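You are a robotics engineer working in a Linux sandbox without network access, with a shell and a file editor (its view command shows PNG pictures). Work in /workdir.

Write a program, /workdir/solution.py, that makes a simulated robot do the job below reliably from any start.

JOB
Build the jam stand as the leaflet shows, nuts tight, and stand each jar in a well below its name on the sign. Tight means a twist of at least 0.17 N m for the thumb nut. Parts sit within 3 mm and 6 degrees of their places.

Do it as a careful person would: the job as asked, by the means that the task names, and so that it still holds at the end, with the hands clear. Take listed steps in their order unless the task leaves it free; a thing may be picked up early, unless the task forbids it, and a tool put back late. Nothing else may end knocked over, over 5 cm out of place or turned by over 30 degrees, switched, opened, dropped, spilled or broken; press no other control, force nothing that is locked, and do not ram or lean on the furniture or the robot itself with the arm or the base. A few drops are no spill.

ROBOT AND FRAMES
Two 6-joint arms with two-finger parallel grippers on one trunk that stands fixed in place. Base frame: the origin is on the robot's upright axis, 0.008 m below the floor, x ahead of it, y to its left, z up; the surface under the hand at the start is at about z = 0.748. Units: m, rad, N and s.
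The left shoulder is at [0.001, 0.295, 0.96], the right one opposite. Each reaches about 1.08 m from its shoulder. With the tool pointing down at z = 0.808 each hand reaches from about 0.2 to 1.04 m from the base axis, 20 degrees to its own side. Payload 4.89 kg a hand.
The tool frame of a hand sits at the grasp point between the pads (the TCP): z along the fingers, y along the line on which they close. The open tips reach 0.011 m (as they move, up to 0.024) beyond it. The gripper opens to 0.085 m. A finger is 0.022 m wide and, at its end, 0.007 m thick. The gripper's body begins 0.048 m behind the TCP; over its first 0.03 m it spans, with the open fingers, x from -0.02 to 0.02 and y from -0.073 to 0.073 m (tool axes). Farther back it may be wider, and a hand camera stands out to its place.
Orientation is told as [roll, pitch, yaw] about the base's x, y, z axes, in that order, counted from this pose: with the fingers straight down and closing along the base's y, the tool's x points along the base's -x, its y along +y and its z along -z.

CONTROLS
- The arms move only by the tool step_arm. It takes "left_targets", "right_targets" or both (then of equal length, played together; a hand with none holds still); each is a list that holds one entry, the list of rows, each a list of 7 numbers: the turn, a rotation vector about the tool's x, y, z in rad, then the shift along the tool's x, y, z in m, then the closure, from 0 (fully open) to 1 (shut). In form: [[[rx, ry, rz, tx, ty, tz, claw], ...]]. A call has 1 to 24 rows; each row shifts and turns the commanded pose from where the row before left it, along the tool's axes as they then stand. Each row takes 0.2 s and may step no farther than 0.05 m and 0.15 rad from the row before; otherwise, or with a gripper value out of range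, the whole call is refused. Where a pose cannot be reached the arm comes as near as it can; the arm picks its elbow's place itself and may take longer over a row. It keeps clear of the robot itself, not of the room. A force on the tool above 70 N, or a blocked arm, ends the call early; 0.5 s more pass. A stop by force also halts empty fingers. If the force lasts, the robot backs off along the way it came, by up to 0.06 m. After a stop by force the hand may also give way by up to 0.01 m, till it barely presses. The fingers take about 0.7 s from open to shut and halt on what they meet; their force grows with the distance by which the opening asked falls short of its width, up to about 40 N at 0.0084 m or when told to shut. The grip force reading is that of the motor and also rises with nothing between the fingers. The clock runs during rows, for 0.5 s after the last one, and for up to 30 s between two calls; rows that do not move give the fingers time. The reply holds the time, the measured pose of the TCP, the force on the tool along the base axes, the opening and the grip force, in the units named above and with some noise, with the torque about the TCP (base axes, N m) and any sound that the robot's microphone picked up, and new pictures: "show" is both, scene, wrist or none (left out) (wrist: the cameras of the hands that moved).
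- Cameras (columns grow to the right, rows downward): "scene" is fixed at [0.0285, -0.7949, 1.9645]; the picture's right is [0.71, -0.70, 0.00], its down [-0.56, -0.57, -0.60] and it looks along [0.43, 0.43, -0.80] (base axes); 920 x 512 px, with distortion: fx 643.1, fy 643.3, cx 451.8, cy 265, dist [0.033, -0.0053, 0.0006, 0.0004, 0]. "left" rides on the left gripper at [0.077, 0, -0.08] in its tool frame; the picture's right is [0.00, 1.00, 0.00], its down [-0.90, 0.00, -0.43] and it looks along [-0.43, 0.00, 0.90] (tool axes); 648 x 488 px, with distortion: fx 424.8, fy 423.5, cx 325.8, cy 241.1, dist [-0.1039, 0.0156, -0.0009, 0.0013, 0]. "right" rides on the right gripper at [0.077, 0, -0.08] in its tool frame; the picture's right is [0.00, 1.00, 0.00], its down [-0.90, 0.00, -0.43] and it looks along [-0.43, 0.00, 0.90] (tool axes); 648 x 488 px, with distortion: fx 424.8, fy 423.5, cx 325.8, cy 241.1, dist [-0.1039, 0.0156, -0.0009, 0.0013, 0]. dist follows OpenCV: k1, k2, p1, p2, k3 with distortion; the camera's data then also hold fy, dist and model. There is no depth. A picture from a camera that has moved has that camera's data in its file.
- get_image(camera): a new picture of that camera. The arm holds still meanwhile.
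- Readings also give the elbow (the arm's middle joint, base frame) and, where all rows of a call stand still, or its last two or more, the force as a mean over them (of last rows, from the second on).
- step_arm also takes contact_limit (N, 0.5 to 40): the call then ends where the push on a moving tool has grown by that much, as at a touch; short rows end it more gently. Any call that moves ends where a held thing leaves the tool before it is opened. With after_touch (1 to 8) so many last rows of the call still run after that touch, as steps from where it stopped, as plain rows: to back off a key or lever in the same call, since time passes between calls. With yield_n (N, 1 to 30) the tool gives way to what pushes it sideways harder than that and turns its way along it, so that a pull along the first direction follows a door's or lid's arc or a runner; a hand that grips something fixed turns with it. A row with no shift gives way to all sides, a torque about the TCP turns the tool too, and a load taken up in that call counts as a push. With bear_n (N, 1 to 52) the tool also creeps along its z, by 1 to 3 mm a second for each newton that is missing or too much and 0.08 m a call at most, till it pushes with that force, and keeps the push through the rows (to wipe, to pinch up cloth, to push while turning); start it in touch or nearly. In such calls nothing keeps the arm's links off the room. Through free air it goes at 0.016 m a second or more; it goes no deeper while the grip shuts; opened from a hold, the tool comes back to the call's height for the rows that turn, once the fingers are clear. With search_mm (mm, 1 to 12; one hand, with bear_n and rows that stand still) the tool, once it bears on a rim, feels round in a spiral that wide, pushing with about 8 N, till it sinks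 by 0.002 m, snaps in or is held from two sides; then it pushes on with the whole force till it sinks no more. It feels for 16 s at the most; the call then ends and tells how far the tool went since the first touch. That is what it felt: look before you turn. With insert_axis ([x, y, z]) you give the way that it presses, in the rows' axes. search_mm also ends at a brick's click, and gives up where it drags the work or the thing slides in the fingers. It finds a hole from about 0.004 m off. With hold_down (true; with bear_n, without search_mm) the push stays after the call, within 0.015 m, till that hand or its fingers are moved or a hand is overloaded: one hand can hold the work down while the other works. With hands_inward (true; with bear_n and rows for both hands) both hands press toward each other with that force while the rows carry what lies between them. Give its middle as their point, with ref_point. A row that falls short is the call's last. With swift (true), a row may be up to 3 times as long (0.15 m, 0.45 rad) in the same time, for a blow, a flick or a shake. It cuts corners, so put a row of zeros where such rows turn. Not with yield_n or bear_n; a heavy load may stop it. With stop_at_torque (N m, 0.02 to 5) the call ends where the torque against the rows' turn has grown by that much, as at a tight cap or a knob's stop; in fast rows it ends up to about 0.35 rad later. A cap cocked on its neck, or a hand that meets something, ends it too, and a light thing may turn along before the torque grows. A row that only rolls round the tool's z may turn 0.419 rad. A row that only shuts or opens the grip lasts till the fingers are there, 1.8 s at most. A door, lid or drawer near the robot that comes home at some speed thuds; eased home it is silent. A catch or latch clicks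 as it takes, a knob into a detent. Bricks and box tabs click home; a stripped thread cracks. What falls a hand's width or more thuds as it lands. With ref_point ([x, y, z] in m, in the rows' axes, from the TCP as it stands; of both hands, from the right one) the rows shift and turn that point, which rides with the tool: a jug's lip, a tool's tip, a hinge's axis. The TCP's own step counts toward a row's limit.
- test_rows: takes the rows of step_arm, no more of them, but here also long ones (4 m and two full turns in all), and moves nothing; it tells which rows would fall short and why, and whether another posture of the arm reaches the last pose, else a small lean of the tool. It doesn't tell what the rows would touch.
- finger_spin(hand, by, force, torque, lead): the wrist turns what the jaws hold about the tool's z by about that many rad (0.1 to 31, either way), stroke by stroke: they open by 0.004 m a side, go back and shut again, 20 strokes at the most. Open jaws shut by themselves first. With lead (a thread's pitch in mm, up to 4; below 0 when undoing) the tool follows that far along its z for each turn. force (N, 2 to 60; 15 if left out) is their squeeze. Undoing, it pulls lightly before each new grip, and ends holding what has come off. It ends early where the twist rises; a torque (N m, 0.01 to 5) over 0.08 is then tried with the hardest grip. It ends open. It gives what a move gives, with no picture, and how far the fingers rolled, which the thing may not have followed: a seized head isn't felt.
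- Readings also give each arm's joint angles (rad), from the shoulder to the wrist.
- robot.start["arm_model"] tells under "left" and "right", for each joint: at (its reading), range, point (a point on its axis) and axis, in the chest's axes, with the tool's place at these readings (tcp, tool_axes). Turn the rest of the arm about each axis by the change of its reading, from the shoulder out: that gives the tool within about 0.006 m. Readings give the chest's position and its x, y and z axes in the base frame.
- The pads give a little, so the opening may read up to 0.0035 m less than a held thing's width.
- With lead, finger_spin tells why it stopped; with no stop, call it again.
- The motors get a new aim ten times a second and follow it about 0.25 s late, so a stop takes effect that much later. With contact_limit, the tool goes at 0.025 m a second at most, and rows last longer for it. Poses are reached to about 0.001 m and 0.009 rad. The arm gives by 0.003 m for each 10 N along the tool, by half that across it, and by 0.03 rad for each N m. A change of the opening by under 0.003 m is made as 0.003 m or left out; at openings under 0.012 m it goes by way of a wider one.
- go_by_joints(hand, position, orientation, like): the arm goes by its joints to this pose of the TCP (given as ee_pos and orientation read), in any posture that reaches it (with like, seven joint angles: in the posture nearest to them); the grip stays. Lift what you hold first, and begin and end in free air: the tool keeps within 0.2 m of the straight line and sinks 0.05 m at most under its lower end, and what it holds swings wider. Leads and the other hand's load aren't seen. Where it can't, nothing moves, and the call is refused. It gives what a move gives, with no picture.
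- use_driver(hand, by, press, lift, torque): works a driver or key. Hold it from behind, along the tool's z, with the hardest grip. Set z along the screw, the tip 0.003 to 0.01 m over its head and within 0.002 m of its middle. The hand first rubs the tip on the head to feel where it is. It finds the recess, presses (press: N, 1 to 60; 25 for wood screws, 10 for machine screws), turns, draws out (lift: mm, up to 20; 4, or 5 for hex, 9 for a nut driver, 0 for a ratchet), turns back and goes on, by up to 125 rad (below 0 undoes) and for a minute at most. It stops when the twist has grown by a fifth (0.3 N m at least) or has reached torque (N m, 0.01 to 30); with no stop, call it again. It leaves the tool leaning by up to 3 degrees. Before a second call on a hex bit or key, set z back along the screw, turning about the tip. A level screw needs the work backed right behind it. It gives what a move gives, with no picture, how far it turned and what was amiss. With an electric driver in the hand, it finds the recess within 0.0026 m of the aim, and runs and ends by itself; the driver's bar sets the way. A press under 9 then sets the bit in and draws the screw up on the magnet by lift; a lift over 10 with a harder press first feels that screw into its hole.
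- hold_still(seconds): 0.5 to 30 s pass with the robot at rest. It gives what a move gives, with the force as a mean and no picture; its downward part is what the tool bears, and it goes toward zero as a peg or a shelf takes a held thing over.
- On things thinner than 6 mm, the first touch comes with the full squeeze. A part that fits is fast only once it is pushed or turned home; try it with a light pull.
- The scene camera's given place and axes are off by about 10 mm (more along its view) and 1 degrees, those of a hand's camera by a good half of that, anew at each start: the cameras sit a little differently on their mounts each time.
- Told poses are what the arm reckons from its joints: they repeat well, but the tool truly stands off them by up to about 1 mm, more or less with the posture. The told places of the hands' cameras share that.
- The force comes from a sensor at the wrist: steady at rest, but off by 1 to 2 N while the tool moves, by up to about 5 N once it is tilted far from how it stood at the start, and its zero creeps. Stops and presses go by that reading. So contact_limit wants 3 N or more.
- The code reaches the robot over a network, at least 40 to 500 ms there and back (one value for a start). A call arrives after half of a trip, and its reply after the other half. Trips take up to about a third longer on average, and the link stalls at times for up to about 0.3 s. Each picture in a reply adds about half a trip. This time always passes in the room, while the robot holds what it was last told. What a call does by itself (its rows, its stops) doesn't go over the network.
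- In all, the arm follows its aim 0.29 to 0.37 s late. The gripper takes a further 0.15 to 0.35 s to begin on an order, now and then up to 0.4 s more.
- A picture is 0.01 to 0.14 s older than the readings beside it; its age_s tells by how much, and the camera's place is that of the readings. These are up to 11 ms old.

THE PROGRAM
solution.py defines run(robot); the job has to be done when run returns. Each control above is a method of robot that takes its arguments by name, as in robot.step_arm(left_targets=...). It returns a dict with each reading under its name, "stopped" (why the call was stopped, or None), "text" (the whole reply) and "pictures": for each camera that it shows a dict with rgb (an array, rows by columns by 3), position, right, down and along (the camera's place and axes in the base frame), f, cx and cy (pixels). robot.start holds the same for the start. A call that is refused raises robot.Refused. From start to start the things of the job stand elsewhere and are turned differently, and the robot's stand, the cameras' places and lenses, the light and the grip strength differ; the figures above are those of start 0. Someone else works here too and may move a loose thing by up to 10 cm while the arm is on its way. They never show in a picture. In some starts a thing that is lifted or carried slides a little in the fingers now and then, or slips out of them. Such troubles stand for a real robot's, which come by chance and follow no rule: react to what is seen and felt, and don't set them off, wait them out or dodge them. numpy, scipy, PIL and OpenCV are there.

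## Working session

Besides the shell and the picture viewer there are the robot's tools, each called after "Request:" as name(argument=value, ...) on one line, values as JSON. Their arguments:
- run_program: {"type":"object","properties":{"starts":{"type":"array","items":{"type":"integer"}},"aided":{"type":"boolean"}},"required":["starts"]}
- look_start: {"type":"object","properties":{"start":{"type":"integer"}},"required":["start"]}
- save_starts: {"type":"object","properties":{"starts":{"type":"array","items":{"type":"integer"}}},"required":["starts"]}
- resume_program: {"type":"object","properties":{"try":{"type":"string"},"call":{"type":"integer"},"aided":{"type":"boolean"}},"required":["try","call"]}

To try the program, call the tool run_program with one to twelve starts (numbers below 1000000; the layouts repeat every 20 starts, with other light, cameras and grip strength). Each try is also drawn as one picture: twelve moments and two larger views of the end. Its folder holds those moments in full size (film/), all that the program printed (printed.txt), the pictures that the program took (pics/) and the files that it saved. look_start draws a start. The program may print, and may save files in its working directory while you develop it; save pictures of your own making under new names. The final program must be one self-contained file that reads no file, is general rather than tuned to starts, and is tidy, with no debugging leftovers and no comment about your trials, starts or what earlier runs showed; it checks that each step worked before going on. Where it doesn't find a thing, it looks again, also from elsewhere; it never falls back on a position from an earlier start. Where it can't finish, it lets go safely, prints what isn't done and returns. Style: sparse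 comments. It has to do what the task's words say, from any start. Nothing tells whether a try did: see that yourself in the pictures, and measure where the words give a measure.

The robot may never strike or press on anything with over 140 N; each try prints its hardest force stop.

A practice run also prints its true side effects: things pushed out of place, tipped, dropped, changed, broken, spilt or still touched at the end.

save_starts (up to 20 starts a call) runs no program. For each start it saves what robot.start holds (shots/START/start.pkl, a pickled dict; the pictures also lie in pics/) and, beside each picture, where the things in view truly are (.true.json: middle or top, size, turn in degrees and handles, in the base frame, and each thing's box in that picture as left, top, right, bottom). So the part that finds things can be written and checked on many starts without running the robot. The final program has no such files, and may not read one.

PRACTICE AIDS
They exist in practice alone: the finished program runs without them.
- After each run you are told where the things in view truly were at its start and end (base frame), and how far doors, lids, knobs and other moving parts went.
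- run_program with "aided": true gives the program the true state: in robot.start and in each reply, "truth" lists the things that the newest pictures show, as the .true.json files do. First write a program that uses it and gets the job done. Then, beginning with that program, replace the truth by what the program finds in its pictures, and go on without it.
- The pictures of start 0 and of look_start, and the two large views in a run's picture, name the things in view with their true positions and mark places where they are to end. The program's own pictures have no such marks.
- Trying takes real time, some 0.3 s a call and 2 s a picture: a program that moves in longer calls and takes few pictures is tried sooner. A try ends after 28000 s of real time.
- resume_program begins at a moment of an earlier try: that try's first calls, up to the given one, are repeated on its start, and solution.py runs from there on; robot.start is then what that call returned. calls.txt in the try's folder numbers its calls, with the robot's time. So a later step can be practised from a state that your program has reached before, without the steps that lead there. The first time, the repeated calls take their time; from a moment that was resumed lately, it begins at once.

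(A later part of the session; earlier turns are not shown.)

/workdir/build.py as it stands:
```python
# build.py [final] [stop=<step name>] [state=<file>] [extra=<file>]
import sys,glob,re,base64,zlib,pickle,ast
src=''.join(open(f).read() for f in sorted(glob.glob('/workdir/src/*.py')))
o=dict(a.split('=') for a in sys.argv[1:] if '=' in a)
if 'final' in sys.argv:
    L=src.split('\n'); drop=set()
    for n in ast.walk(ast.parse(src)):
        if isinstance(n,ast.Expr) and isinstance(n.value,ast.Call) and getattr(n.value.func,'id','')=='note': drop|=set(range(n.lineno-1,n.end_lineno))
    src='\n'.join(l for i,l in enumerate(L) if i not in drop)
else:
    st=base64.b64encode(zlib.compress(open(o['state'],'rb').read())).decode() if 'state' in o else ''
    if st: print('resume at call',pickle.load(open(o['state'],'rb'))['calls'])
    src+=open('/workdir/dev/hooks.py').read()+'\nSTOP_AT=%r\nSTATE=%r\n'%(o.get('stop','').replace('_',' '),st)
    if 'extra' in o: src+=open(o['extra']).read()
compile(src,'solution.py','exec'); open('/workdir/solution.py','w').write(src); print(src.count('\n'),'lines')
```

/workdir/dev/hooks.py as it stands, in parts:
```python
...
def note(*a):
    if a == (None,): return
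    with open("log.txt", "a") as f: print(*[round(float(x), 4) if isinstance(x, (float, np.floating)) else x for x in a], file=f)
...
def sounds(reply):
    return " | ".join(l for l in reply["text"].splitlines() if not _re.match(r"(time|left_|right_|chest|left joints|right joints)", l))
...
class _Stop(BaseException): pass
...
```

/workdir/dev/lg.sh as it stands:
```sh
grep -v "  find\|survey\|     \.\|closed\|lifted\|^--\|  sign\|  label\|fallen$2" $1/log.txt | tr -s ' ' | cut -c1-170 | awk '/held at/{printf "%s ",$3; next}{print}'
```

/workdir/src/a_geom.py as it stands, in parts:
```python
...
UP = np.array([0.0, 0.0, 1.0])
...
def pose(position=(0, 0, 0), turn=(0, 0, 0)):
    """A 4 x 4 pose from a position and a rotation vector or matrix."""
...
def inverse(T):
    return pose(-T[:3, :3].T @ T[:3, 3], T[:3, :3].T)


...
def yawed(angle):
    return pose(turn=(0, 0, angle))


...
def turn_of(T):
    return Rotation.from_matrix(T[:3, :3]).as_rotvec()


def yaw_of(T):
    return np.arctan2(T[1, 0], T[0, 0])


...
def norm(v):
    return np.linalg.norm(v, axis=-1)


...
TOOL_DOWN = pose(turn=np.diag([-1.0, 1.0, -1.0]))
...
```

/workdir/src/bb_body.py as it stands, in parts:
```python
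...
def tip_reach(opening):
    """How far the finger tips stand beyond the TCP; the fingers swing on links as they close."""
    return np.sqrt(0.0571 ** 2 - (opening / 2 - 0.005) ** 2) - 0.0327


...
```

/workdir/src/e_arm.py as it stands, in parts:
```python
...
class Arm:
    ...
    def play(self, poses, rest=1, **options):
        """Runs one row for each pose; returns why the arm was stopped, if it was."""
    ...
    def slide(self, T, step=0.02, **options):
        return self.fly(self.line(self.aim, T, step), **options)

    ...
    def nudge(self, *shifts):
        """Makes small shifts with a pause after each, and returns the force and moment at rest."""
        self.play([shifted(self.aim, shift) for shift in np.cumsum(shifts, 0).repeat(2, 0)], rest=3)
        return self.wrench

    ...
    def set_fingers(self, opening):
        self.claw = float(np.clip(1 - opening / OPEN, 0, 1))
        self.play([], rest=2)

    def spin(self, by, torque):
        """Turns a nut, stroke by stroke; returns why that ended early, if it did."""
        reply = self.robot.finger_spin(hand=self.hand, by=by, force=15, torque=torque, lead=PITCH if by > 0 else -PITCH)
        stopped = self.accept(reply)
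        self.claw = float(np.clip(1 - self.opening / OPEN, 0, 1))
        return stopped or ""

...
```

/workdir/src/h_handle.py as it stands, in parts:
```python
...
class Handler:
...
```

```bash
cd /workdir; sh dev/lg.sh runs/014_start13 '\|  stand\|  spin'; grep proof runs/014_start13/log.txt
```

```text
== nut left cost 10.5 tilt 0 [ 0. 0. 26.93] t 459.9
pick nut left evidence 1.00 [ 0.04 -0.23 0.02]
 gauge 3 slid [ 0.7 -0.09 -0.15] [-0.02 -1.13 0.02] ev [0.94] 0.87
8.3 6.2  nut at [0.36 0.45 3.92] ev 1.00
 nut at [0.08 0.48 1.63] ev 0.97
 nut at [-0.39 1.22 1.4 ] ev 0.94
 proof [[9.0, 19.0, 32.0, 44.0, 49.0, 61.99, 74.0, 86.0], [0.09, 0.18, 0.18, 0.2, 0.18, 0.2, 0.23, 0.21]] 
 placed [0.34 0.59 0.02] ev 0.99 0.94
== nut left cost 10.3 tilt 0 [ 0. 0. 26.93] t 723.7
pick nut left evidence 0.97 [-0.06 0.12 0.09]
 gauge 3 slid [-0.03 -0. 0.34] [ 0.03 -0.77 -0. ] ev [0.88] 0.91
8.5 6.2  nut at [-0.32 -0.17 3.31] ev 0.92
 nut at [0.22 0.23 1.57] ev 0.94
 nut at [-0.75 0.14 1.62] ev 1.00
 proof [[5.0, 18.0, 30.0, 42.0, 47.0, 60.0, 72.0, 82.0], [0.21, 0.19, 0.23, 0.23, 0.23, 0.17, 0.19, 0.23]] 
 placed [-0.52 0.32 -0. ] ev 0.97 0.88
== shelf left cost 0.5 tilt 0 [ 0. 0. 21.11] t 993.9
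pick shelf left evidence 1.00 [-0.32 0.24 0.31]
 gauge 3 slid [ 0.24 0.36 -0.25] [0.08 0. 0.24] ev [0.91] 0.97
 placed [0.45 0.09 0.24] ev 0.97 0.97
== nut left cost 10.3 tilt 0 [ 0. 0. 26.93] t 1091.7
pick nut left evidence 1.00 [ 0.16 -0.09 0.03]
 gauge 3 slid [0.3 0.09 0.18] [ 0.06 -0.54 0.01] ev [0.73 0.73 0.72 0.32] 0.92
7.9 6.0  nut at [-0.12 -0.36 3.97] ev 1.00
 nut at [-0.04 -0.28 2.03] ev 1.00
 nut at [-0.68 0.07 0.36] ev 0.94
 proof [[3.99, 15.99, 26.99, 38.99, 49.99, 61.99, 72.99, 82.99], [0.22, 0.25, 0.26, 0.24, 0.26, 0.26, 0.28, 0.33]] 
 placed [-0.23 -0.14 0.08] ev 0.99 0.98
== nut left cost 10.4 tilt 0 [ 0. 0. 26.93] t 1356.6
pick nut left evidence 1.00 [ 0.22 -0.02 0.23]
 gauge 3 slid [-0.01 -0.32 0.44] [ 0.01 -0.58 -0. ] ev [0.95] 0.93
8.3 6.3  nut at [ 0.52 -0.03 4.12] ev 1.00
 nut at [0.89 0.5 1.71] ev 1.00
 nut at [0.15 1.03 1.79] ev 1.00
 proof [[4.0, 16.0, 22.0, 34.0, 46.0, 58.0, 70.0, 81.0], [0.13, 0.18, 0.16, 0.24, 0.26, 0.27, 0.22, 0.22]] 
 placed [ 0.46 -0.06 0.11] ev 0.99 0.94
== sign left cost 0.7 tilt 0 [ 0. 0. 73.39] t 1622.8
pick sign left evidence 1.00 [0.19 1.91 0.14]
 gauge 3 slid [-1.52 -0.63 -0.03] [-0.05 -0.14 -0.16] ev [0.96] 0.96
18.3 18.5 17.8 18.3 18.7 15.3 11.7  placed [-0.16 0.58 0.01] ev 0.98 0.98
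== strawberry right cost 1.3 tilt -8 [-1.55 0. 37.45] t 1657.5
pick strawberry right evidence 0.90 [ 0.58 0.5 -0.17]
 gauge 3 slid [-0.49 0.29 0.47] [ 0.08 0.95 -0.02] ev [0.75 0.75 0.75 0.77 0.6 0.56 0.57] 0.95
 placed [-0.09 -0.23 -0.04] ev 1.00 1.00
== apricot right cost 2.5 tilt -24 [-4.53 0. 38.7 ] t 1816.8
pick apricot right evidence 0.95 [-0.03 0.07 -0.16]
 gauge 3 slid [0.53 0.31 0.25] [ 0. -0.06 -0.01] ev [0.85] 0.94
 placed [-0.34 0.56 -0.13] ev 0.95 0.95
== gooseberry right cost 2.6 tilt -24 [-4.53 0. 38.7 ] t 1888.3
pick gooseberry right evidence 0.83 [0.2 0.36 0.04]
 gauge 3 slid [-0.5 0.48 0.8 ] [ 0.02 -0.18 -0. ] ev [0.84] 0.91
 placed [-0.44 0.19 -0.15] ev 0.95 0.95
== blackberry right cost 2.6 tilt -24 [-4.53 0. 38.7 ] t 1962.9
pick blackberry right evidence 0.90 [0.8 0.52 0.21]
 gauge 3 slid [-0.36 0.41 1.29] [-0.02 0.93 0. ] ev [0.85] 0.84
 placed [-0.12 -0.07 -0.07] ev 0.98 0.98
== strawberry right cost 1.3 tilt -8 [-1.55 0. 37.45] t 2034.8
pick strawberry right evidence 0.93 [0.69 0.64 0.16]
 gauge 3 slid [-0.81 0.32 0.83] [ 0.12 0.06 -0.01] ev [0.81] 0.86
 placed [-0.1 0.4 -0.13] ev 0.97 0.97
== apricot right cost 2.0 tilt -16 [-3.07 0. 38.31] t 2108.8
pick apricot right evidence 0.98 [ 0.6 0.55 -0.11]
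 gauge 3 slid [0.01 0.27 1.02] [ 0.01 0.69 -0.01] ev [0.86] 0.94
 placed [-0.27 0.42 -0.1 ] ev 0.96 0.96
== gooseberry left cost 1.9 tilt -16 [-3.07 0. 38.31] t 2149.6
pick gooseberry left evidence 0.95 [ 0.23 0.4 -0.09]
 gauge 3 slid [ 0.64 -0.09 0.33] [-0.05 0.98 0. ] ev [0.91] 0.95
 placed [-0.06 0.43 -0.09] ev 0.93 0.93
== blackberry right cost 2.2 tilt -16 [-3.07 0. 38.31] t 2221.3
pick blackberry right evidence 0.95 [0.65 0.56 0.18]
 gauge 3 slid [-0.17 0.47 0.89] [0.13 0.46 0.01] ev [0.86] 0.77
 placed [-0.28 0.34 -0.15] ev 0.92 0.92
  proof [[9.0, 19.0, 32.0, 44.0, 49.0, 61.99, 74.0, 86.0], [0.09, 0.18, 0.18, 0.2, 0.18, 0.2, 0.23, 0.21]] 
  proof [[5.0, 18.0, 30.0, 42.0, 47.0, 60.0, 72.0, 82.0], [0.21, 0.19, 0.23, 0.23, 0.23, 0.17, 0.19, 0.23]] 
  proof [[3.99, 15.99, 26.99, 38.99, 49.99, 61.99, 72.99, 82.99], [0.22, 0.25, 0.26, 0.24, 0.26, 0.26, 0.28, 0.33]] 
  proof [[4.0, 16.0, 22.0, 34.0, 46.0, 58.0, 70.0, 81.0], [0.13, 0.18, 0.16, 0.24, 0.26, 0.27, 0.22, 0.22]] 
```

View /workdir/runs/014_start13/film.png

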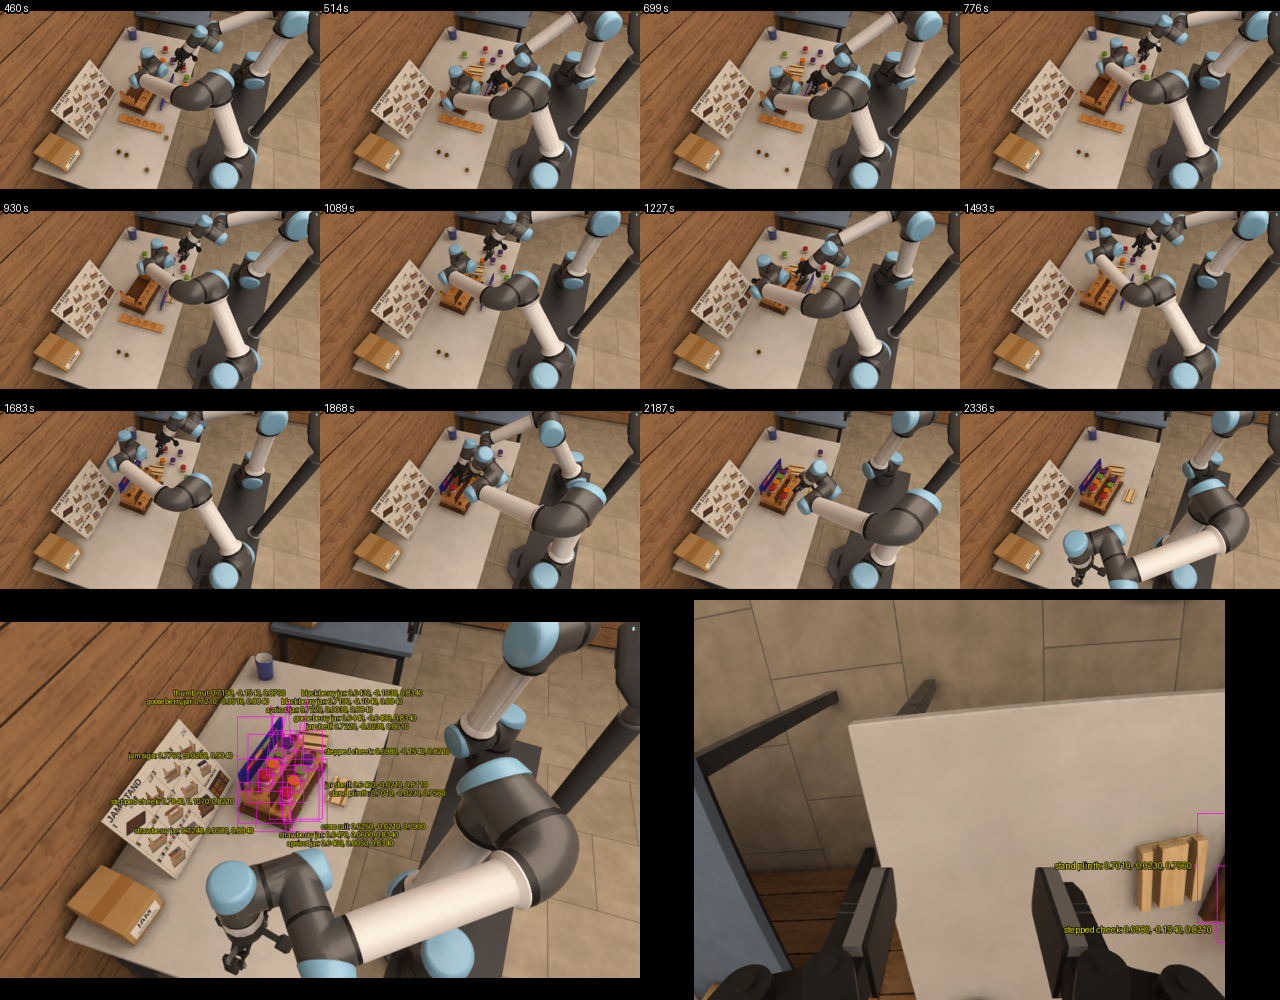

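```bash
cd /workdir && grep "  spin" runs/014_start13/log.txt | cut -c1-150 | head -6; cat > /tmp/x.py <<'E'

_screw=Handler.screw
def _scr(self,arm,goal):
    ok=_screw(self,arm,goal)
    arm.slide(arm.aim@yawed(-1.0))
    z=np.mean([arm.nudge(0*UP) for _ in range(3)],0); arm.set_fingers(0); T0=arm.T
    for i in range(45):
        arm.play([arm.aim@yawed(0.02),arm.aim@yawed(0.04)],rest=5)
        note("  proof %.0f"%(turn_of(inverse(T0)@arm.T)[2]*1000),(arm.wrench-z)[[0,1,2,5]],sounds(arm.reply))
    arm.set_fingers(0.034)
    raise _Stop()
Handler.screw=_scr
E
python build.py state=runs/012_start13/state_lower_left_nut.pkl extra=/tmp/x.py
```

```text
  spin [ 0.26  0.87 31.51] fingers rolled: 18.326 | strokes: 7
  spin [-0.47  0.86 31.41] fingers rolled: 15.708 | strokes: 6
  spin [-0.34  0.79 29.91] fingers rolled: 3.491 | strokes: 4 | stopped: the twist at the wrist rose to the torque asked for
  spin [ 0.31  0.19 30.81] fingers rolled: 18.326 | strokes: 7
  spin [-0.92 -0.09 31.11] fingers rolled: 15.882 | strokes: 6
  spin [-0.03 -0.01 29.81] fingers rolled: 3.927 | strokes: 4 | stopped: the twist at the wrist rose to the torque asked for
resume at call 213
1764 lines
```

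Request:
resume_program(try="012_start13", call=213)

```text
start 13: the program ran to its end; ended at 821 s after 87 calls; force stops 0; side effects: none; picture: runs/015_start13/film.png
truly, at the start (base frame, m): stand plinth middle [0.701, -0.023, 0.756], turned -91.0 degrees; stepped cheek middle [0.706, -0.299, 0.818], turned -77.0 degrees; stepped cheek middle [0.694, -0.246, 0.818], turned -77.0 degrees; cross rail middle [0.489, -0.09, 0.764], turned -86.0 degrees; jam sign middle [0.529, -0.087, 0.793], turned -86.0 degrees; jar shelf middle [0.599, 0.203, 0.753], turned 6.0 degrees; jar shelf middle [0.608, 0.295, 0.753], turned 0.0 degrees; gooseberry jar middle [0.448, -0.277, 0.77], turned -96.0 degrees; apricot jar middle [0.439, -0.191, 0.77], turned 173.0 degrees; strawberry jar middle [0.508, -0.368, 0.77], turned 87.0 degrees; blackberry jar middle [0.612, -0.41, 0.77], turned -8.0 degrees; blackberry jar middle [0.589, -0.523, 0.77], turned -169.0 degrees; strawberry jar middle [0.719, -0.512, 0.77], turned 84.0 degrees; apricot jar middle [0.686, -0.373, 0.77], turned -1.0 degrees; gooseberry jar middle [0.852, -0.384, 0.77], turned -30.0 degrees; thumb nut middle [0.634, 0.436, 0.754], turned 96.0 degrees
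truly, at the end (base frame, m): stand plinth middle [0.701, -0.023, 0.756], turned -91.0 degrees; stepped cheek middle [0.698, -0.153, 0.821], turned -91.0 degrees; stepped cheek middle [0.704, 0.107, 0.821], turned -92.0 degrees; cross rail middle [0.625, -0.021, 0.79], turned -91.0 degrees; jam sign middle [0.529, -0.087, 0.793], turned -86.0 degrees; jar shelf middle [0.599, 0.203, 0.753], turned 6.0 degrees; jar shelf middle [0.646, -0.021, 0.811], turned -91.0 degrees; apricot jar middle [0.439, -0.191, 0.77], turned 173.0 degrees; strawberry jar middle [0.508, -0.368, 0.77], turned 87.0 degrees; blackberry jar middle [0.612, -0.41, 0.77], turned -8.0 degrees; blackberry jar middle [0.589, -0.523, 0.77], turned -169.0 degrees; strawberry jar middle [0.719, -0.512, 0.77], turned 84.0 degrees; apricot jar middle [0.686, -0.373, 0.77], turned -1.0 degrees; gooseberry jar middle [0.852, -0.384, 0.77], turned -30.0 degrees; thumb nut middle [0.634, 0.436, 0.754], turned 96.0 degrees; thumb nut middle [0.431, 0.467, 0.754], turned -116.0 degrees
```

```bash
cd /workdir && grep "proof\|  spin" runs/015_start13/log.txt | tr -s ' ' | cut -c1-150
```

```text
 spin [ 0.33 1.06 32.41] fingers rolled: 18.326 | strokes: 7
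 spin [-0.72 0.02 31.31] fingers rolled: 15.708 | strokes: 6
 spin [-0.45 0.52 31.31] fingers rolled: 3.491 | strokes: 4 | stopped: the twist at the wrist rose to the torque asked for
 proof 33 [-0.37 -0.63 0.23 0.25] 
 proof 70 [0.23 0.47 0.93 0.26] 
 proof 115 [ 0.53 -1.63 0.33 0.15] 
 proof 152 [-0.57 -0.03 1.23 0.23] 
 proof 197 [ 0.63 -0.73 0.13 0.16] 
 proof 236 [ 0.93 -0.63 -0.17 0.11] 
 proof 273 [ 0.63 -0.53 0.03 0.11] 
 proof 316 [ 0.23 -0.63 -0.07 0.08] 
 proof 356 [ 0.43 -0.63 0.53 0.09] 
 proof 400 [ 0.03 -1.33 -0.07 -0.03] 
 proof 439 [ 0.53 -1.03 -0.07 -0.01] 
 proof 475 [ 0.13 -1.13 0.03 0.08] 
 proof 517 [ 0.73 -0.33 -0.27 0.13] 
 proof 553 [0.23 0.07 0.33 0.26] 
 proof 595 [ 0.73 -0.03 -0.07 0.24] 
 proof 637 [ 0.53 -0.53 -0.27 0.28] 
 proof 674 [ 0.03 -0.43 0.43 0.15] 
 proof 719 [-0.07 -0.13 0.03 0.27] 
 proof 756 [-0.17 -0.53 0.13 0.12] 
 proof 792 [ 0.03 -0.23 0.13 0.26] 
 proof 834 [ 0.43 -0.73 -0.17 0.14] 
 proof 873 [ 0.13 -0.73 -0.07 0.13] 
 proof 915 [-0.07 -0.23 0.13 0.12] 
 proof 963 [ 0.23 -0.73 0.13 0.06] 
 proof 1006 [-0.07 -1.13 0.23 -0.04] 
 proof 1041 [ 0.23 -0.73 0.03 0.07] 
 proof 1075 [-0.07 -1.13 0.13 0.15] 
 proof 1115 [-0.37 -0.93 0.23 0.19] 
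 proof 1159 [-0.57 -1.03 0.43 0.17] 
 proof 1190 [-0.17 -0.83 -0.37 0.19] 
 proof 1234 [ 0.53 -1.63 0.13 0.26] 
 proof 1276 [ 0.13 -0.73 -0.17 0.18] 
 proof 1318 [-1.07 -1.43 0.63 0.18] 
 proof 1353 [ 0.33 -0.13 0.23 0.25] 
 proof 1400 [-0.77 -0.93 0.13 0.2 ] 
 proof 1437 [-0.97 -0.93 0.33 0.15] 
 proof 1477 [-0.57 -0.63 -0.07 0.15] 
 proof 1520 [-0.17 -0.73 0.23 0.07] 
 proof 1562 [-0.17 -0.83 -0.07 0.05] 
 proof 1602 [-0.17 -0.93 0.23 -0.01] 
 proof 1641 [ 0.23 -0.73 0.23 0.13] 
 proof 1681 [-0.87 -0.43 1.23 0.19] 
 proof 1718 [-0.97 -0.43 1.03 0.2 ] 
 proof 1760 [ 0.63 -1.23 0.23 0.26] 
 proof 1798 [ 1.13 -1.73 0.53 0.21] 
```

```bash
cd /workdir && cat > /tmp/x.py <<'E'

def _scr(self,arm,goal):
    nut=arm.load; arm.load=None
    def tr(full=False):
        t=arm.robot.get_image(camera=arm.hand).get("truth",[])
        t=[x for x in t if 'nut' in x['name'] and norm(np.array(x['centre'])-goal[:3,3])<0.03]
        return t if full else [(x['yaw'],x['centre'][2]) for x in t]
    def centre(d=0): arm.slide(pose(goal[:3, 3] + (0.0055+d + tip_reach(nut.shape.width)) * UP) @ yawed(yaw_of(arm.T @ TOOL_DOWN)) @ TOOL_DOWN)
    for i in range(4):
        s=arm.spin(31,0.06); note("  spin 0.06",sounds(arm.reply),tr(i==0)); centre(0.002*(i==0))
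        if s: break
    for q in (0.1,0.15,0.2,0.25,0.3):
        s=arm.spin(2,q); note("  spin",q,sounds(arm.reply),tr()); centre()
    for q in (0.2,0.3,0.4,0.6):
        arm.slide(arm.aim@yawed(-0.3)); z=arm.nudge(0*UP); arm.set_fingers(0); T0=arm.T
        arm.play([arm.aim@yawed(0.02*k) for k in range(1,23)],stop_at_torque=q); r=sounds(arm.reply); w=(arm.wrench-z)[5]; a=turn_of(inverse(T0)@arm.T)[2]
        arm.set_fingers(0.034); note("  proof",q,a,w,r[:100],tr())
    for q in (0.35,0.4,0.5,0.7,1.2):
        s=arm.spin(2,q); note("  spin",q,sounds(arm.reply),tr()); centre()
    raise _Stop()
Handler.screw=_scr
E
python build.py state=runs/012_start13/state_lower_left_nut.pkl extra=/tmp/x.py
```

```text
resume at call 213
1773 lines
```

Request:
resume_program(try="012_start13", call=213, aided=true)

```text
start 13: the program ran to its end; ended at 945 s after 90 calls; force stops 0; side effects: none; picture: runs/016_start13/film.png
truly, at the start (base frame, m): stand plinth middle [0.701, -0.023, 0.756], turned -91.0 degrees; stepped cheek middle [0.706, -0.299, 0.818], turned -77.0 degrees; stepped cheek middle [0.694, -0.246, 0.818], turned -77.0 degrees; cross rail middle [0.489, -0.09, 0.764], turned -86.0 degrees; jam sign middle [0.529, -0.087, 0.793], turned -86.0 degrees; jar shelf middle [0.599, 0.203, 0.753], turned 6.0 degrees; jar shelf middle [0.608, 0.295, 0.753], turned 0.0 degrees; gooseberry jar middle [0.448, -0.277, 0.77], turned -96.0 degrees; apricot jar middle [0.439, -0.191, 0.77], turned 173.0 degrees; strawberry jar middle [0.508, -0.368, 0.77], turned 87.0 degrees; blackberry jar middle [0.612, -0.41, 0.77], turned -8.0 degrees; blackberry jar middle [0.589, -0.523, 0.77], turned -169.0 degrees; strawberry jar middle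 [0.719, -0.512, 0.77], turned 84.0 degrees; apricot jar middle [0.686, -0.373, 0.77], turned -1.0 degrees; gooseberry jar middle [0.852, -0.384, 0.77], turned -30.0 degrees; thumb nut middle [0.634, 0.436, 0.754], turned 96.0 degrees
truly, at the end (base frame, m): stand plinth middle [0.701, -0.023, 0.756], turned -91.0 degrees; stepped cheek middle [0.698, -0.153, 0.821], turned -91.0 degrees; stepped cheek middle [0.704, 0.107, 0.821], turned -92.0 degrees; cross rail middle [0.625, -0.021, 0.79], turned -91.0 degrees; jam sign middle [0.529, -0.087, 0.793], turned -86.0 degrees; jar shelf middle [0.599, 0.203, 0.753], turned 6.0 degrees; jar shelf middle [0.646, -0.021, 0.811], turned -92.0 degrees; apricot jar middle [0.439, -0.191, 0.77], turned 173.0 degrees; strawberry jar middle [0.508, -0.368, 0.77], turned 87.0 degrees; blackberry jar middle [0.612, -0.41, 0.77], turned -8.0 degrees; blackberry jar middle [0.589, -0.523, 0.77], turned -169.0 degrees; strawberry jar middle [0.719, -0.512, 0.77], turned 84.0 degrees; apricot jar middle [0.686, -0.373, 0.77], turned -1.0 degrees; gooseberry jar middle [0.852, -0.384, 0.77], turned -30.0 degrees; thumb nut middle [0.634, 0.436, 0.754], turned 96.0 degrees; thumb nut middle [0.431, 0.467, 0.754], turned -116.0 degrees
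```

```bash
cd /workdir && grep "proof\|  spin\|Error" runs/016_start13/log.txt | tr -s ' ' | cut -c1-350
```

```text
 spin 0.06 fingers rolled: 15.184 | strokes: 6 []
 spin 0.06 fingers rolled: 15.708 | strokes: 6 []
 spin 0.06 fingers rolled: 6.632 | strokes: 5 | stopped: the twist at the wrist rose to the torque asked for []
 spin 0.1 fingers rolled: 0.0 | strokes: 2 | stopped: the twist at the wrist rose to the torque asked for []
 spin 0.15 fingers rolled: 0.0 | strokes: 2 | stopped: the twist at the wrist rose to the torque asked for []
 spin 0.2 fingers rolled: 0.0 | strokes: 2 | stopped: the twist at the wrist rose to the torque asked for []
 spin 0.25 fingers rolled: 0.0 | strokes: 2 | stopped: the twist at the wrist rose to the torque asked for []
 spin 0.3 fingers rolled: 0.0 | strokes: 2 | stopped: the twist at the wrist rose to the torque asked for []
 proof 0.2 0.292 -0.16 stopped in row 16 (left hand): the torque grew by the amount asked; the commanded pose is now the me []
 proof 0.3 0.324 -0.08 stopped in row 17 (left hand): the torque grew by the amount asked; the commanded pose is now the me []
 proof 0.4 0.341 -0.07 stopped in row 19 (left hand): the torque grew by the amount asked; the commanded pose is now the me []
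 proof 0.6 0.434 0.34 []
 spin 0.35 fingers rolled: 0.332 | strokes: 2 | stopped: the twist at the wrist rose to the torque asked for []
 spin 0.4 fingers rolled: 0.454 | strokes: 2 | stopped: the twist at the wrist rose to the torque asked for []
 spin 0.5 fingers rolled: 2.007 | strokes: 2 []
 spin 0.7 fingers rolled: 2.007 | strokes: 2 []
 spin 1.2 fingers rolled: 2.007 | strokes: 2 []
```

```bash
cd /workdir && ls && wc -l src/*.py && cat build.py && cat dev/hooks.py && cat dev/lg.sh
```

```text
build.py
dev
pics
runs
shots
solution.py
src
start0
   82 src/a_geom.py
  175 src/b_shapes.py
   92 src/bb_body.py
  291 src/c_vision.py
  224 src/d_find.py
  120 src/e_arm.py
  214 src/f_room.py
   98 src/g_plan.py
  210 src/h_handle.py
  174 src/j_job.py
 1680 total
# build.py [final] [stop=<step name>] [state=<file>] [extra=<file>]
import sys,glob,re,base64,zlib,pickle,ast
src=''.join(open(f).read() for f in sorted(glob.glob('/workdir/src/*.py')))
o=dict(a.split('=') for a in sys.argv[1:] if '=' in a)
if 'final' in sys.argv:
    L=src.split('\n'); drop=set()
    for n in ast.walk(ast.parse(src)):
        if isinstance(n,ast.Expr) and isinstance(n.value,ast.Call) and getattr(n.value.func,'id','')=='note': drop|=set(range(n.lineno-1,n.end_lineno))
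    src='\n'.join(l for i,l in enumerate(L) if i not in drop)
else:
    st=base64.b64encode(zlib.compress(open(o['state'],'rb').read())).decode() if 'state' in o else ''
    if st: print('resume at call',pickle.load(open(o['state'],'rb'))['calls'])
    src+=open('/workdir/dev/hooks.py').read()+'\nSTOP_AT=%r\nSTATE=%r\n'%(o.get('stop','').replace('_',' '),st)
    if 'extra' in o: src+=open(o['extra']).read()
compile(src,'solution.py','exec'); open('/workdir/solution.py','w').write(src); print(src.count('\n'),'lines')


# ================= development hooks
import pickle, base64, zlib, traceback, time as _time, re as _re
np.set_printoptions(suppress=True, linewidth=250, precision=2)
_log = []
_calls = [0]
def note(*a):
    if a == (None,): return
    with open("log.txt", "a") as f: print(*[round(float(x), 4) if isinstance(x, (float, np.floating)) else x for x in a], file=f)
def keep(name, data):
    pickle.dump(data, open(name + ".pkl", "wb"))
def pack(views):
    return [dict(vars(v), smooth=None, tints={}, camera=vars(v.camera)) for v in views]
def sounds(reply):
    return " | ".join(l for l in reply["text"].splitlines() if not _re.match(r"(time|left_|right_|chest|left joints|right joints)", l))
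def show(name, views, parts, scene):
    ims = []
    for view in views:
        im = cv2.resize(view.rgb[:, :, ::-1], None, fx=1, fy=1); sc = 1
        cs, _ = cv2.findContours(cv2.resize(view.free, None, fx=sc, fy=sc), cv2.RETR_LIST, cv2.CHAIN_APPROX_NONE); cv2.drawContours(im, cs, -1, (255, 255, 0), 1)
        for e in read_edges(parts, [view], scene, 0):
            miss, clear = e.match(1.5)
            for p, m, c in zip(e.at, miss, clear):
                cv2.circle(im, tuple(((p + 0.5) * sc * 16 - 8).round().astype(int).tolist()), 13, (0, 255, 0) if abs(m) < 1 and c > 0.25 else (255, 0, 255), -1, cv2.LINE_AA, 4)
        ims.append(im[::-1, ::-1])
    cv2.imwrite("v%04d_%s.jpg" % (_calls[0], name), np.hstack(ims))
class _Stop(BaseException): pass
def checkpoint(job, name):
    r = job.room
    if name in r.stand: return
    ser = lambda p: (p.kind, p.T)
    state = dict(calls=_calls[0], table=r.table, floor=r.floor, clutter=r.clutter.data.astype("f2"), stand={k: ser(p) for k, p in r.stand.items()}, loose=[ser(p) for p in r.loose],
                 racks=[ser(p) for p in r.racks], jams=job.jams, arms=[(vars(a.camera), (a.claw, a.aim), {k: v for k, v in a.reply.items() if k not in ("pictures", "arm_model", "truth")}) for a in r.arms])
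    keep("state_" + name.replace(" ", "_"), state)
    if name == STOP_AT: raise _Stop()
    return "-- %s call %d cpu %.0f" % (name, _calls[0], _time.process_time())
class _Robot:
    def __init__(self, robot): self._r = robot; self.start = robot.start; self.Refused = robot.Refused
    def __getattr__(self, name):
        f = getattr(self._r, name)
        def call(**kw):
            _calls[0] += 1
            r = f(**kw)
            if name != "get_image":
                h = kw.get("hand") or ("left" if "left_targets" in kw else "right")
                with open("trace.txt", "a") as t:
                    print(_calls[0], name, h, r.get("time"), {k: (len(v[0]) if "targets" in k else v) for k, v in kw.items()}, *[r.get(h + "_" + k) for k in ("ee_pos", "orientation", "contact_force", "moment", "opening")], sounds(r), file=t)
            return r
        return call
_run = run
def run(robot):
    robot = _Robot(robot)
    if STATE:
        state = pickle.loads(zlib.decompress(base64.b64decode(STATE)))
        _calls[0] = state["calls"]
        fake = dict(position=np.zeros(3), right=np.eye(3)[0], down=np.eye(3)[1], along=np.eye(3)[2])
        robot.start = dict(state["arms"][0][2], pictures=dict(left=fake, right=fake))
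        def prepare(job):
            r = job.room
            r.table, r.floor, r.clutter, job.jams = state["table"], state["floor"], KDTree(state["clutter"].astype(float)), state["jams"]
            r.stand = {k: Part(*p) for k, p in state["stand"].items()}; r.loose = [Part(*p) for p in state["loose"]]; r.racks = [Part(*p) for p in state["racks"]]
            for a, (cam, claw, reply) in zip(r.arms, state["arms"]): vars(a.camera).update(cam); a.claw, a.aim = claw; a.reply = reply
        Job.prepare = prepare
    try:
        _run(robot)
    except _Stop: pass
    except Exception:
        note(traceback.format_exc()); print(traceback.format_exc()[-300:])
grep -v "  find\|survey\|     \.\|closed\|lifted\|^--\|  sign\|  label\|fallen$2" $1/log.txt | tr -s ' ' | cut -c1-170 | awk '/held at/{printf "%s ",$3; next}{print}'
```

```bash
cd /workdir && cat src/h_handle.py
```

```text
# ---------------------------------------------------------------- handling one part

HOVER = 0.028
SLACK = 0.008
TIGHT = 0.3                     # N m, with a margin over the 0.17 asked for


def side_steps(kind, height, rings):
    """Steps along and across a part that lead round the place where it was held up."""
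    places = [np.zeros(3)]
    for radius in (0.8, 1.5, 2.2)[:rings + (kind in ("rail", "sign"))]:
        if kind in ("rail", "sign"):
            angles = np.array([0, np.pi]) + np.pi / 2 * (height > 0.0205)
        else:
            angles = 2 * np.pi * np.arange(0, 1, 1 / round(7 * radius)) + np.pi / 2
        places += [radius * MM * np.array([np.cos(angle), np.sin(angle), 0]) for angle in angles] + places[:1]
    return np.diff(places, axis=0) * dict(cheek=(0.6, 1, 0), nut=1.7).get(kind, 1)


class Handler:
    def __init__(self, room):
        self.room = room

    def pick(self, plan):
        room, arm, part = self.room, plan.arm, plan.part
        room.park(room.other(arm))
        arm.set_fingers(part.shape.width + SLACK)
        room.travel(arm, shifted(part.T @ plan.pick @ plan.grip, 0.07 * UP))
        before, views = part.T, [arm.look()]
        score = settle(part, views, room.scene, rise=0.2)
        note("pick", part.kind, arm.hand, "evidence %.2f" % score, (part.T - before)[:3, 3] / MM)
        if score < 0.5 or norm(part.T[:3, 3] - before[:3, 3]) > 0.007:
            note(show("moved", views, [part], room.scene))
            raise Lost(part, "is not where it was")
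        goal = part.T @ plan.pick @ plan.grip
        arm.slide(shifted(goal, 0.05 * UP))
        if arm.feel(goal, 6) and arm.T[2, 3] > goal[2, 3] + 0.003:
            raise Lost(part, "or something beside it was in the fingers' way")
        arm.set_fingers(0)
        note("  closed", arm.opening, arm.wrench, arm.read("grip_force"))
        if abs(arm.opening - part.shape.width + 0.001) > 0.0035:
            raise Lost(part, "was not between the fingers")
        grip = inverse(part.T @ plan.pick) @ arm.T
        grip = pose(grip[:3, 3] * (1, 0, 1), swing(grip[:3, 1], plan.grip[:3, 1])) @ pose(turn=grip[:3, :3])
        arm.load, arm.grip = part, grip
        axis = (part.T @ plan.pick)[:3, 2]
        if arm.feel(shifted(arm.aim, 0.025 * (axis if axis[2] > 0.97 else UP)), 15):
            raise Lost(part, "did not come free")

    def watch(self, helper, goal, load):
        """The other hand's pictures of a load that hangs over its place."""
        s, facing = helper.side, wrap(2 * yaw_of(self.room.plinth.T)) / 2
        target = goal[:3, 3] + 0.04 * UP + (0 if load.shape.round else 0.07 * s * goal[1, 0] * goal[:3, 0])
        views = self.room.look_round(helper, [(target, facing - s * 88 * DEG, 45 * DEG, 0.3),
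                                              (target, facing - s * 25 * DEG, 50 * DEG, 0.33)])
        return views

    def gauge(self, arm, others):
        """Measures where the load is in the fingers, where it may have slid, together with the stand below it."""
        room, load, own = self.room, arm.load, arm.look()
        views, pads = [own, *others], arm.T @ pose((0, 0, 0.012))
        room.follow_stand(views)
        start, results = load.T, []
        for sunk in MM * np.array([0, 0, 6, 12, 18, 24, 30]):
            load.T = shifted(start, -sunk * UP)
            if load.distance(pads[:3, 3]) > 0.014:
                break
            if results:
                search([load], views, Freedom([load], (4, 0, 4), (0, 4, 0), pads), room.scene, 15)
            fit([load], views, [Freedom([load], (2, 0.3, 2), (0.3, 2, 0.3), pads)], room.scene, (2, 1))
            results.append((agreement(load, views, room.scene), load.T))
            if results[-1][0] > 0.8:
                break
        score, load.T = max(results, key=lambda result: result[0], default=(0, start))
        freedoms = [Freedom([load], (1, 0.3, 1), (0.3, 1, 0.3), pads), Freedom([own, load], 0.5, 0.05, pads),
                    resting(list(room.stand.values()), 1, 0, 0.3)]
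        freedoms += [resting([part], 0.4, 0.1, 0.15) for part in room.frame[1:]]
        freedoms += [Freedom([view], 0.5, 0.05) for view in others]
        fit(room.frame + [load], views, freedoms, room.scene, (1.5, 1, 0.4))
        note("  gauge", len(views), "slid", (arm.grip @ inverse(arm.T) @ load.T)[:3, 3] / MM, turn_of(arm.grip @ inverse(arm.T) @ load.T) / DEG,
             "ev", np.array([r[0] for r in results]), "%.2f" % agreement(room.plinth, views, room.scene))
        note(show(load.kind, views, room.frame + [load], room.scene))
        arm.grip = inverse(load.T) @ arm.T

    def line_up(self, arm, T):
        """Brings the load exactly to a pose in free air, and returns the force and moment felt there."""
        arm.align(shifted(T, 0.0054 * UP) @ arm.grip, 0.01 if arm.load.shape.round else 0.0011)
        return np.mean([arm.nudge((*0.6 * (T - arm.load.T)[:2, 3], -0.0018)) for _ in range(3)], 0)

    def lower(self, arm, goal, effort):
        """Lowers the load into its seat, one end first, and tries close beside wherever it is held up.
        Returns whether it came to rest on the seat."""
        load, down = arm.load, -0.0015 * UP
        half = np.inf if load.shape.round else min(load.shape.high[0], SPAN * MM)
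        slope = 0 if load.shape.round else 0.029
        zero = self.line_up(arm, shifted(goal, (ENTRY[load.kind] + 0.003 + 0.12 * slope) * UP) @ pitched(slope))
        held_at, steps, shifts = np.inf, iter(()), [down]
        for _ in range(110):
            force, moment = (arm.nudge(*shifts) - zero).reshape(2, 3)
            height, shifts = load.T[2, 3] - goal[2, 3], [down]
            note("     .", (inverse(goal) @ load.T)[:3, 3] / MM, force @ goal[:3, :3], moment @ goal[:3, :3])
            if slope and height < 0.0062:
                arm.play([arm.aim @ inverse(arm.grip) @ pitched(-slope) @ arm.grip])
                slope = 0
            elif force[2] + abs(moment @ goal[:3, 1]) / half > 0.9 + effort:
                if height < 0.003:
                    return True
                if height < held_at - 0.003:
                    held_at, steps = height, iter(side_steps(load.kind, height, effort))
                step = next(steps, None)
                note("    held at %.1f" % (height / MM))
                if step is None:
                    break
                lift = (0.0015 + 0.0003 * np.clip(force[2], 0, 8)) * UP
                shifts = [lift, goal[:3, :3] @ step + 0.0005 * UP, -lift - 0.0005 * UP]
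            elif height < -0.003:
                break
        return False

    def set_on_stud(self, arm, goal, effort):
        """Feels the stud's tip with the nut's face, then looks for the place where the nut sinks deeper."""
        aside = 0.003 * goal[:3, 1]
        zero = self.line_up(arm, shifted(goal, aside + (ENTRY["nut"] + 0.003) * UP))
        heights = []
        for step in (-aside, *side_steps("nut", 0, effort), None):
            if not any((arm.nudge(-0.0013 * UP) - zero)[2] > 2.5 for _ in range(9)):
                return False
            heights.append(arm.load.T[2, 3] - goal[2, 3])
            note("    held at %.1f" % (heights[-1] / MM))
            if heights[-1] < max(heights) - 0.0013:
                return True
            if step is not None:
                arm.nudge((0.003 + (arm.T - arm.aim)[2, 3]) * UP, step)
        return False

    def screw(self, arm, goal):
        """Spins the nut down till it is tight. A nut that will not go down is taken off again."""
        room, nut = self.room, arm.load
        arm.load = None
        for _ in range(6):
            stopped = arm.spin(31, TIGHT)
            note("  spin", (inverse(goal) @ arm.T)[:3, 3] / MM, sounds(arm.reply))
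            views, results = [arm.look()], []
            for guess in (0, 0.003, 0.006):
                nut.T = shifted(goal, guess * UP)
                fit([nut], views, [resting([nut], 0.7, 1.5, 0)], room.scene, (1.5, 0.7, 0.3))
                results.append((agreement(nut, views, room.scene), nut.T))
            score, nut.T = max(results, key=lambda result: result[0])
            height = nut.T[2, 3] - goal[2, 3]
            note("  nut at", (inverse(goal) @ nut.T)[:3, 3] / MM, "ev %.2f" % score)
            note(show("spin", views, [nut], room.scene))
            if score < 0.4:
                raise Lost(nut, "came off its stud")
            if "twist" in stopped:
                if height < 0.0025 and "torque asked" in stopped:
                    return True
                if height >= 0.0025:
                    break
            arm.slide(pose(nut.T[:3, 3] + (0.0055 + tip_reach(nut.shape.width)) * UP)
                      @ yawed(yaw_of(arm.T @ TOOL_DOWN)) @ TOOL_DOWN)
        for _ in range(4):
            arm.spin(-31, 2 * TIGHT)
            if arm.opening < nut.shape.width + 0.002:
                arm.load, arm.claw = nut, 1.0
                return False
        raise Stuck("a nut is stuck on its stud")

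    def release(self, arm):
        """Opens the fingers a little and draws the hand straight up."""
        if arm.load:
            arm.load = None
            arm.set_fingers(arm.opening + SLACK)
        arm.slide(shifted(arm.aim, 0.07 * UP), 0.01)

    def put(self, plan):
        room, arm, part, place = self.room, plan.arm, plan.part, plan.place
        helper, hover = room.other(arm), (ENTRY[part.kind] + HOVER) * UP
        room.park(helper)
        room.travel(arm, shifted(place() @ plan.put @ arm.grip, hover))
        for effort in (1, 2, 3):
            others = self.watch(helper, place(), part)
            self.gauge(arm, others)
            goal = place() @ plan.put
            if norm((part.T - goal)[:2, 3]) > 0.012:
                room.park(helper)
                room.travel(arm, shifted(goal @ arm.grip, hover))
                continue
            if part.kind == "nut":
                if self.set_on_stud(arm, goal, effort) and self.screw(arm, goal):
                    break
            elif self.lower(arm, goal, effort):
                break
            arm.feel(shifted(arm.aim, hover - (part.T - goal)[2, 3] * UP), 12)
        else:
            raise Trouble(f"the {part.kind} does not go into its place")
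        self.release(arm)
        views = [arm.look()] + ([room.look(helper)] if others else [])
        if not room.seated(part, goal @ inverse(plan.put), views):
            raise Lost(part, "is not in its place")

    def set_down(self, arm, spot):
        """Stands the load on the table."""
        part = arm.load
        self.room.park(self.room.other(arm))
        self.room.travel(arm, shifted(spot @ arm.grip, 0.035 * UP))
        arm.feel(shifted(arm.aim, -0.042 * UP), 4, 0.002)
        self.release(arm)
        part.T = spot
```

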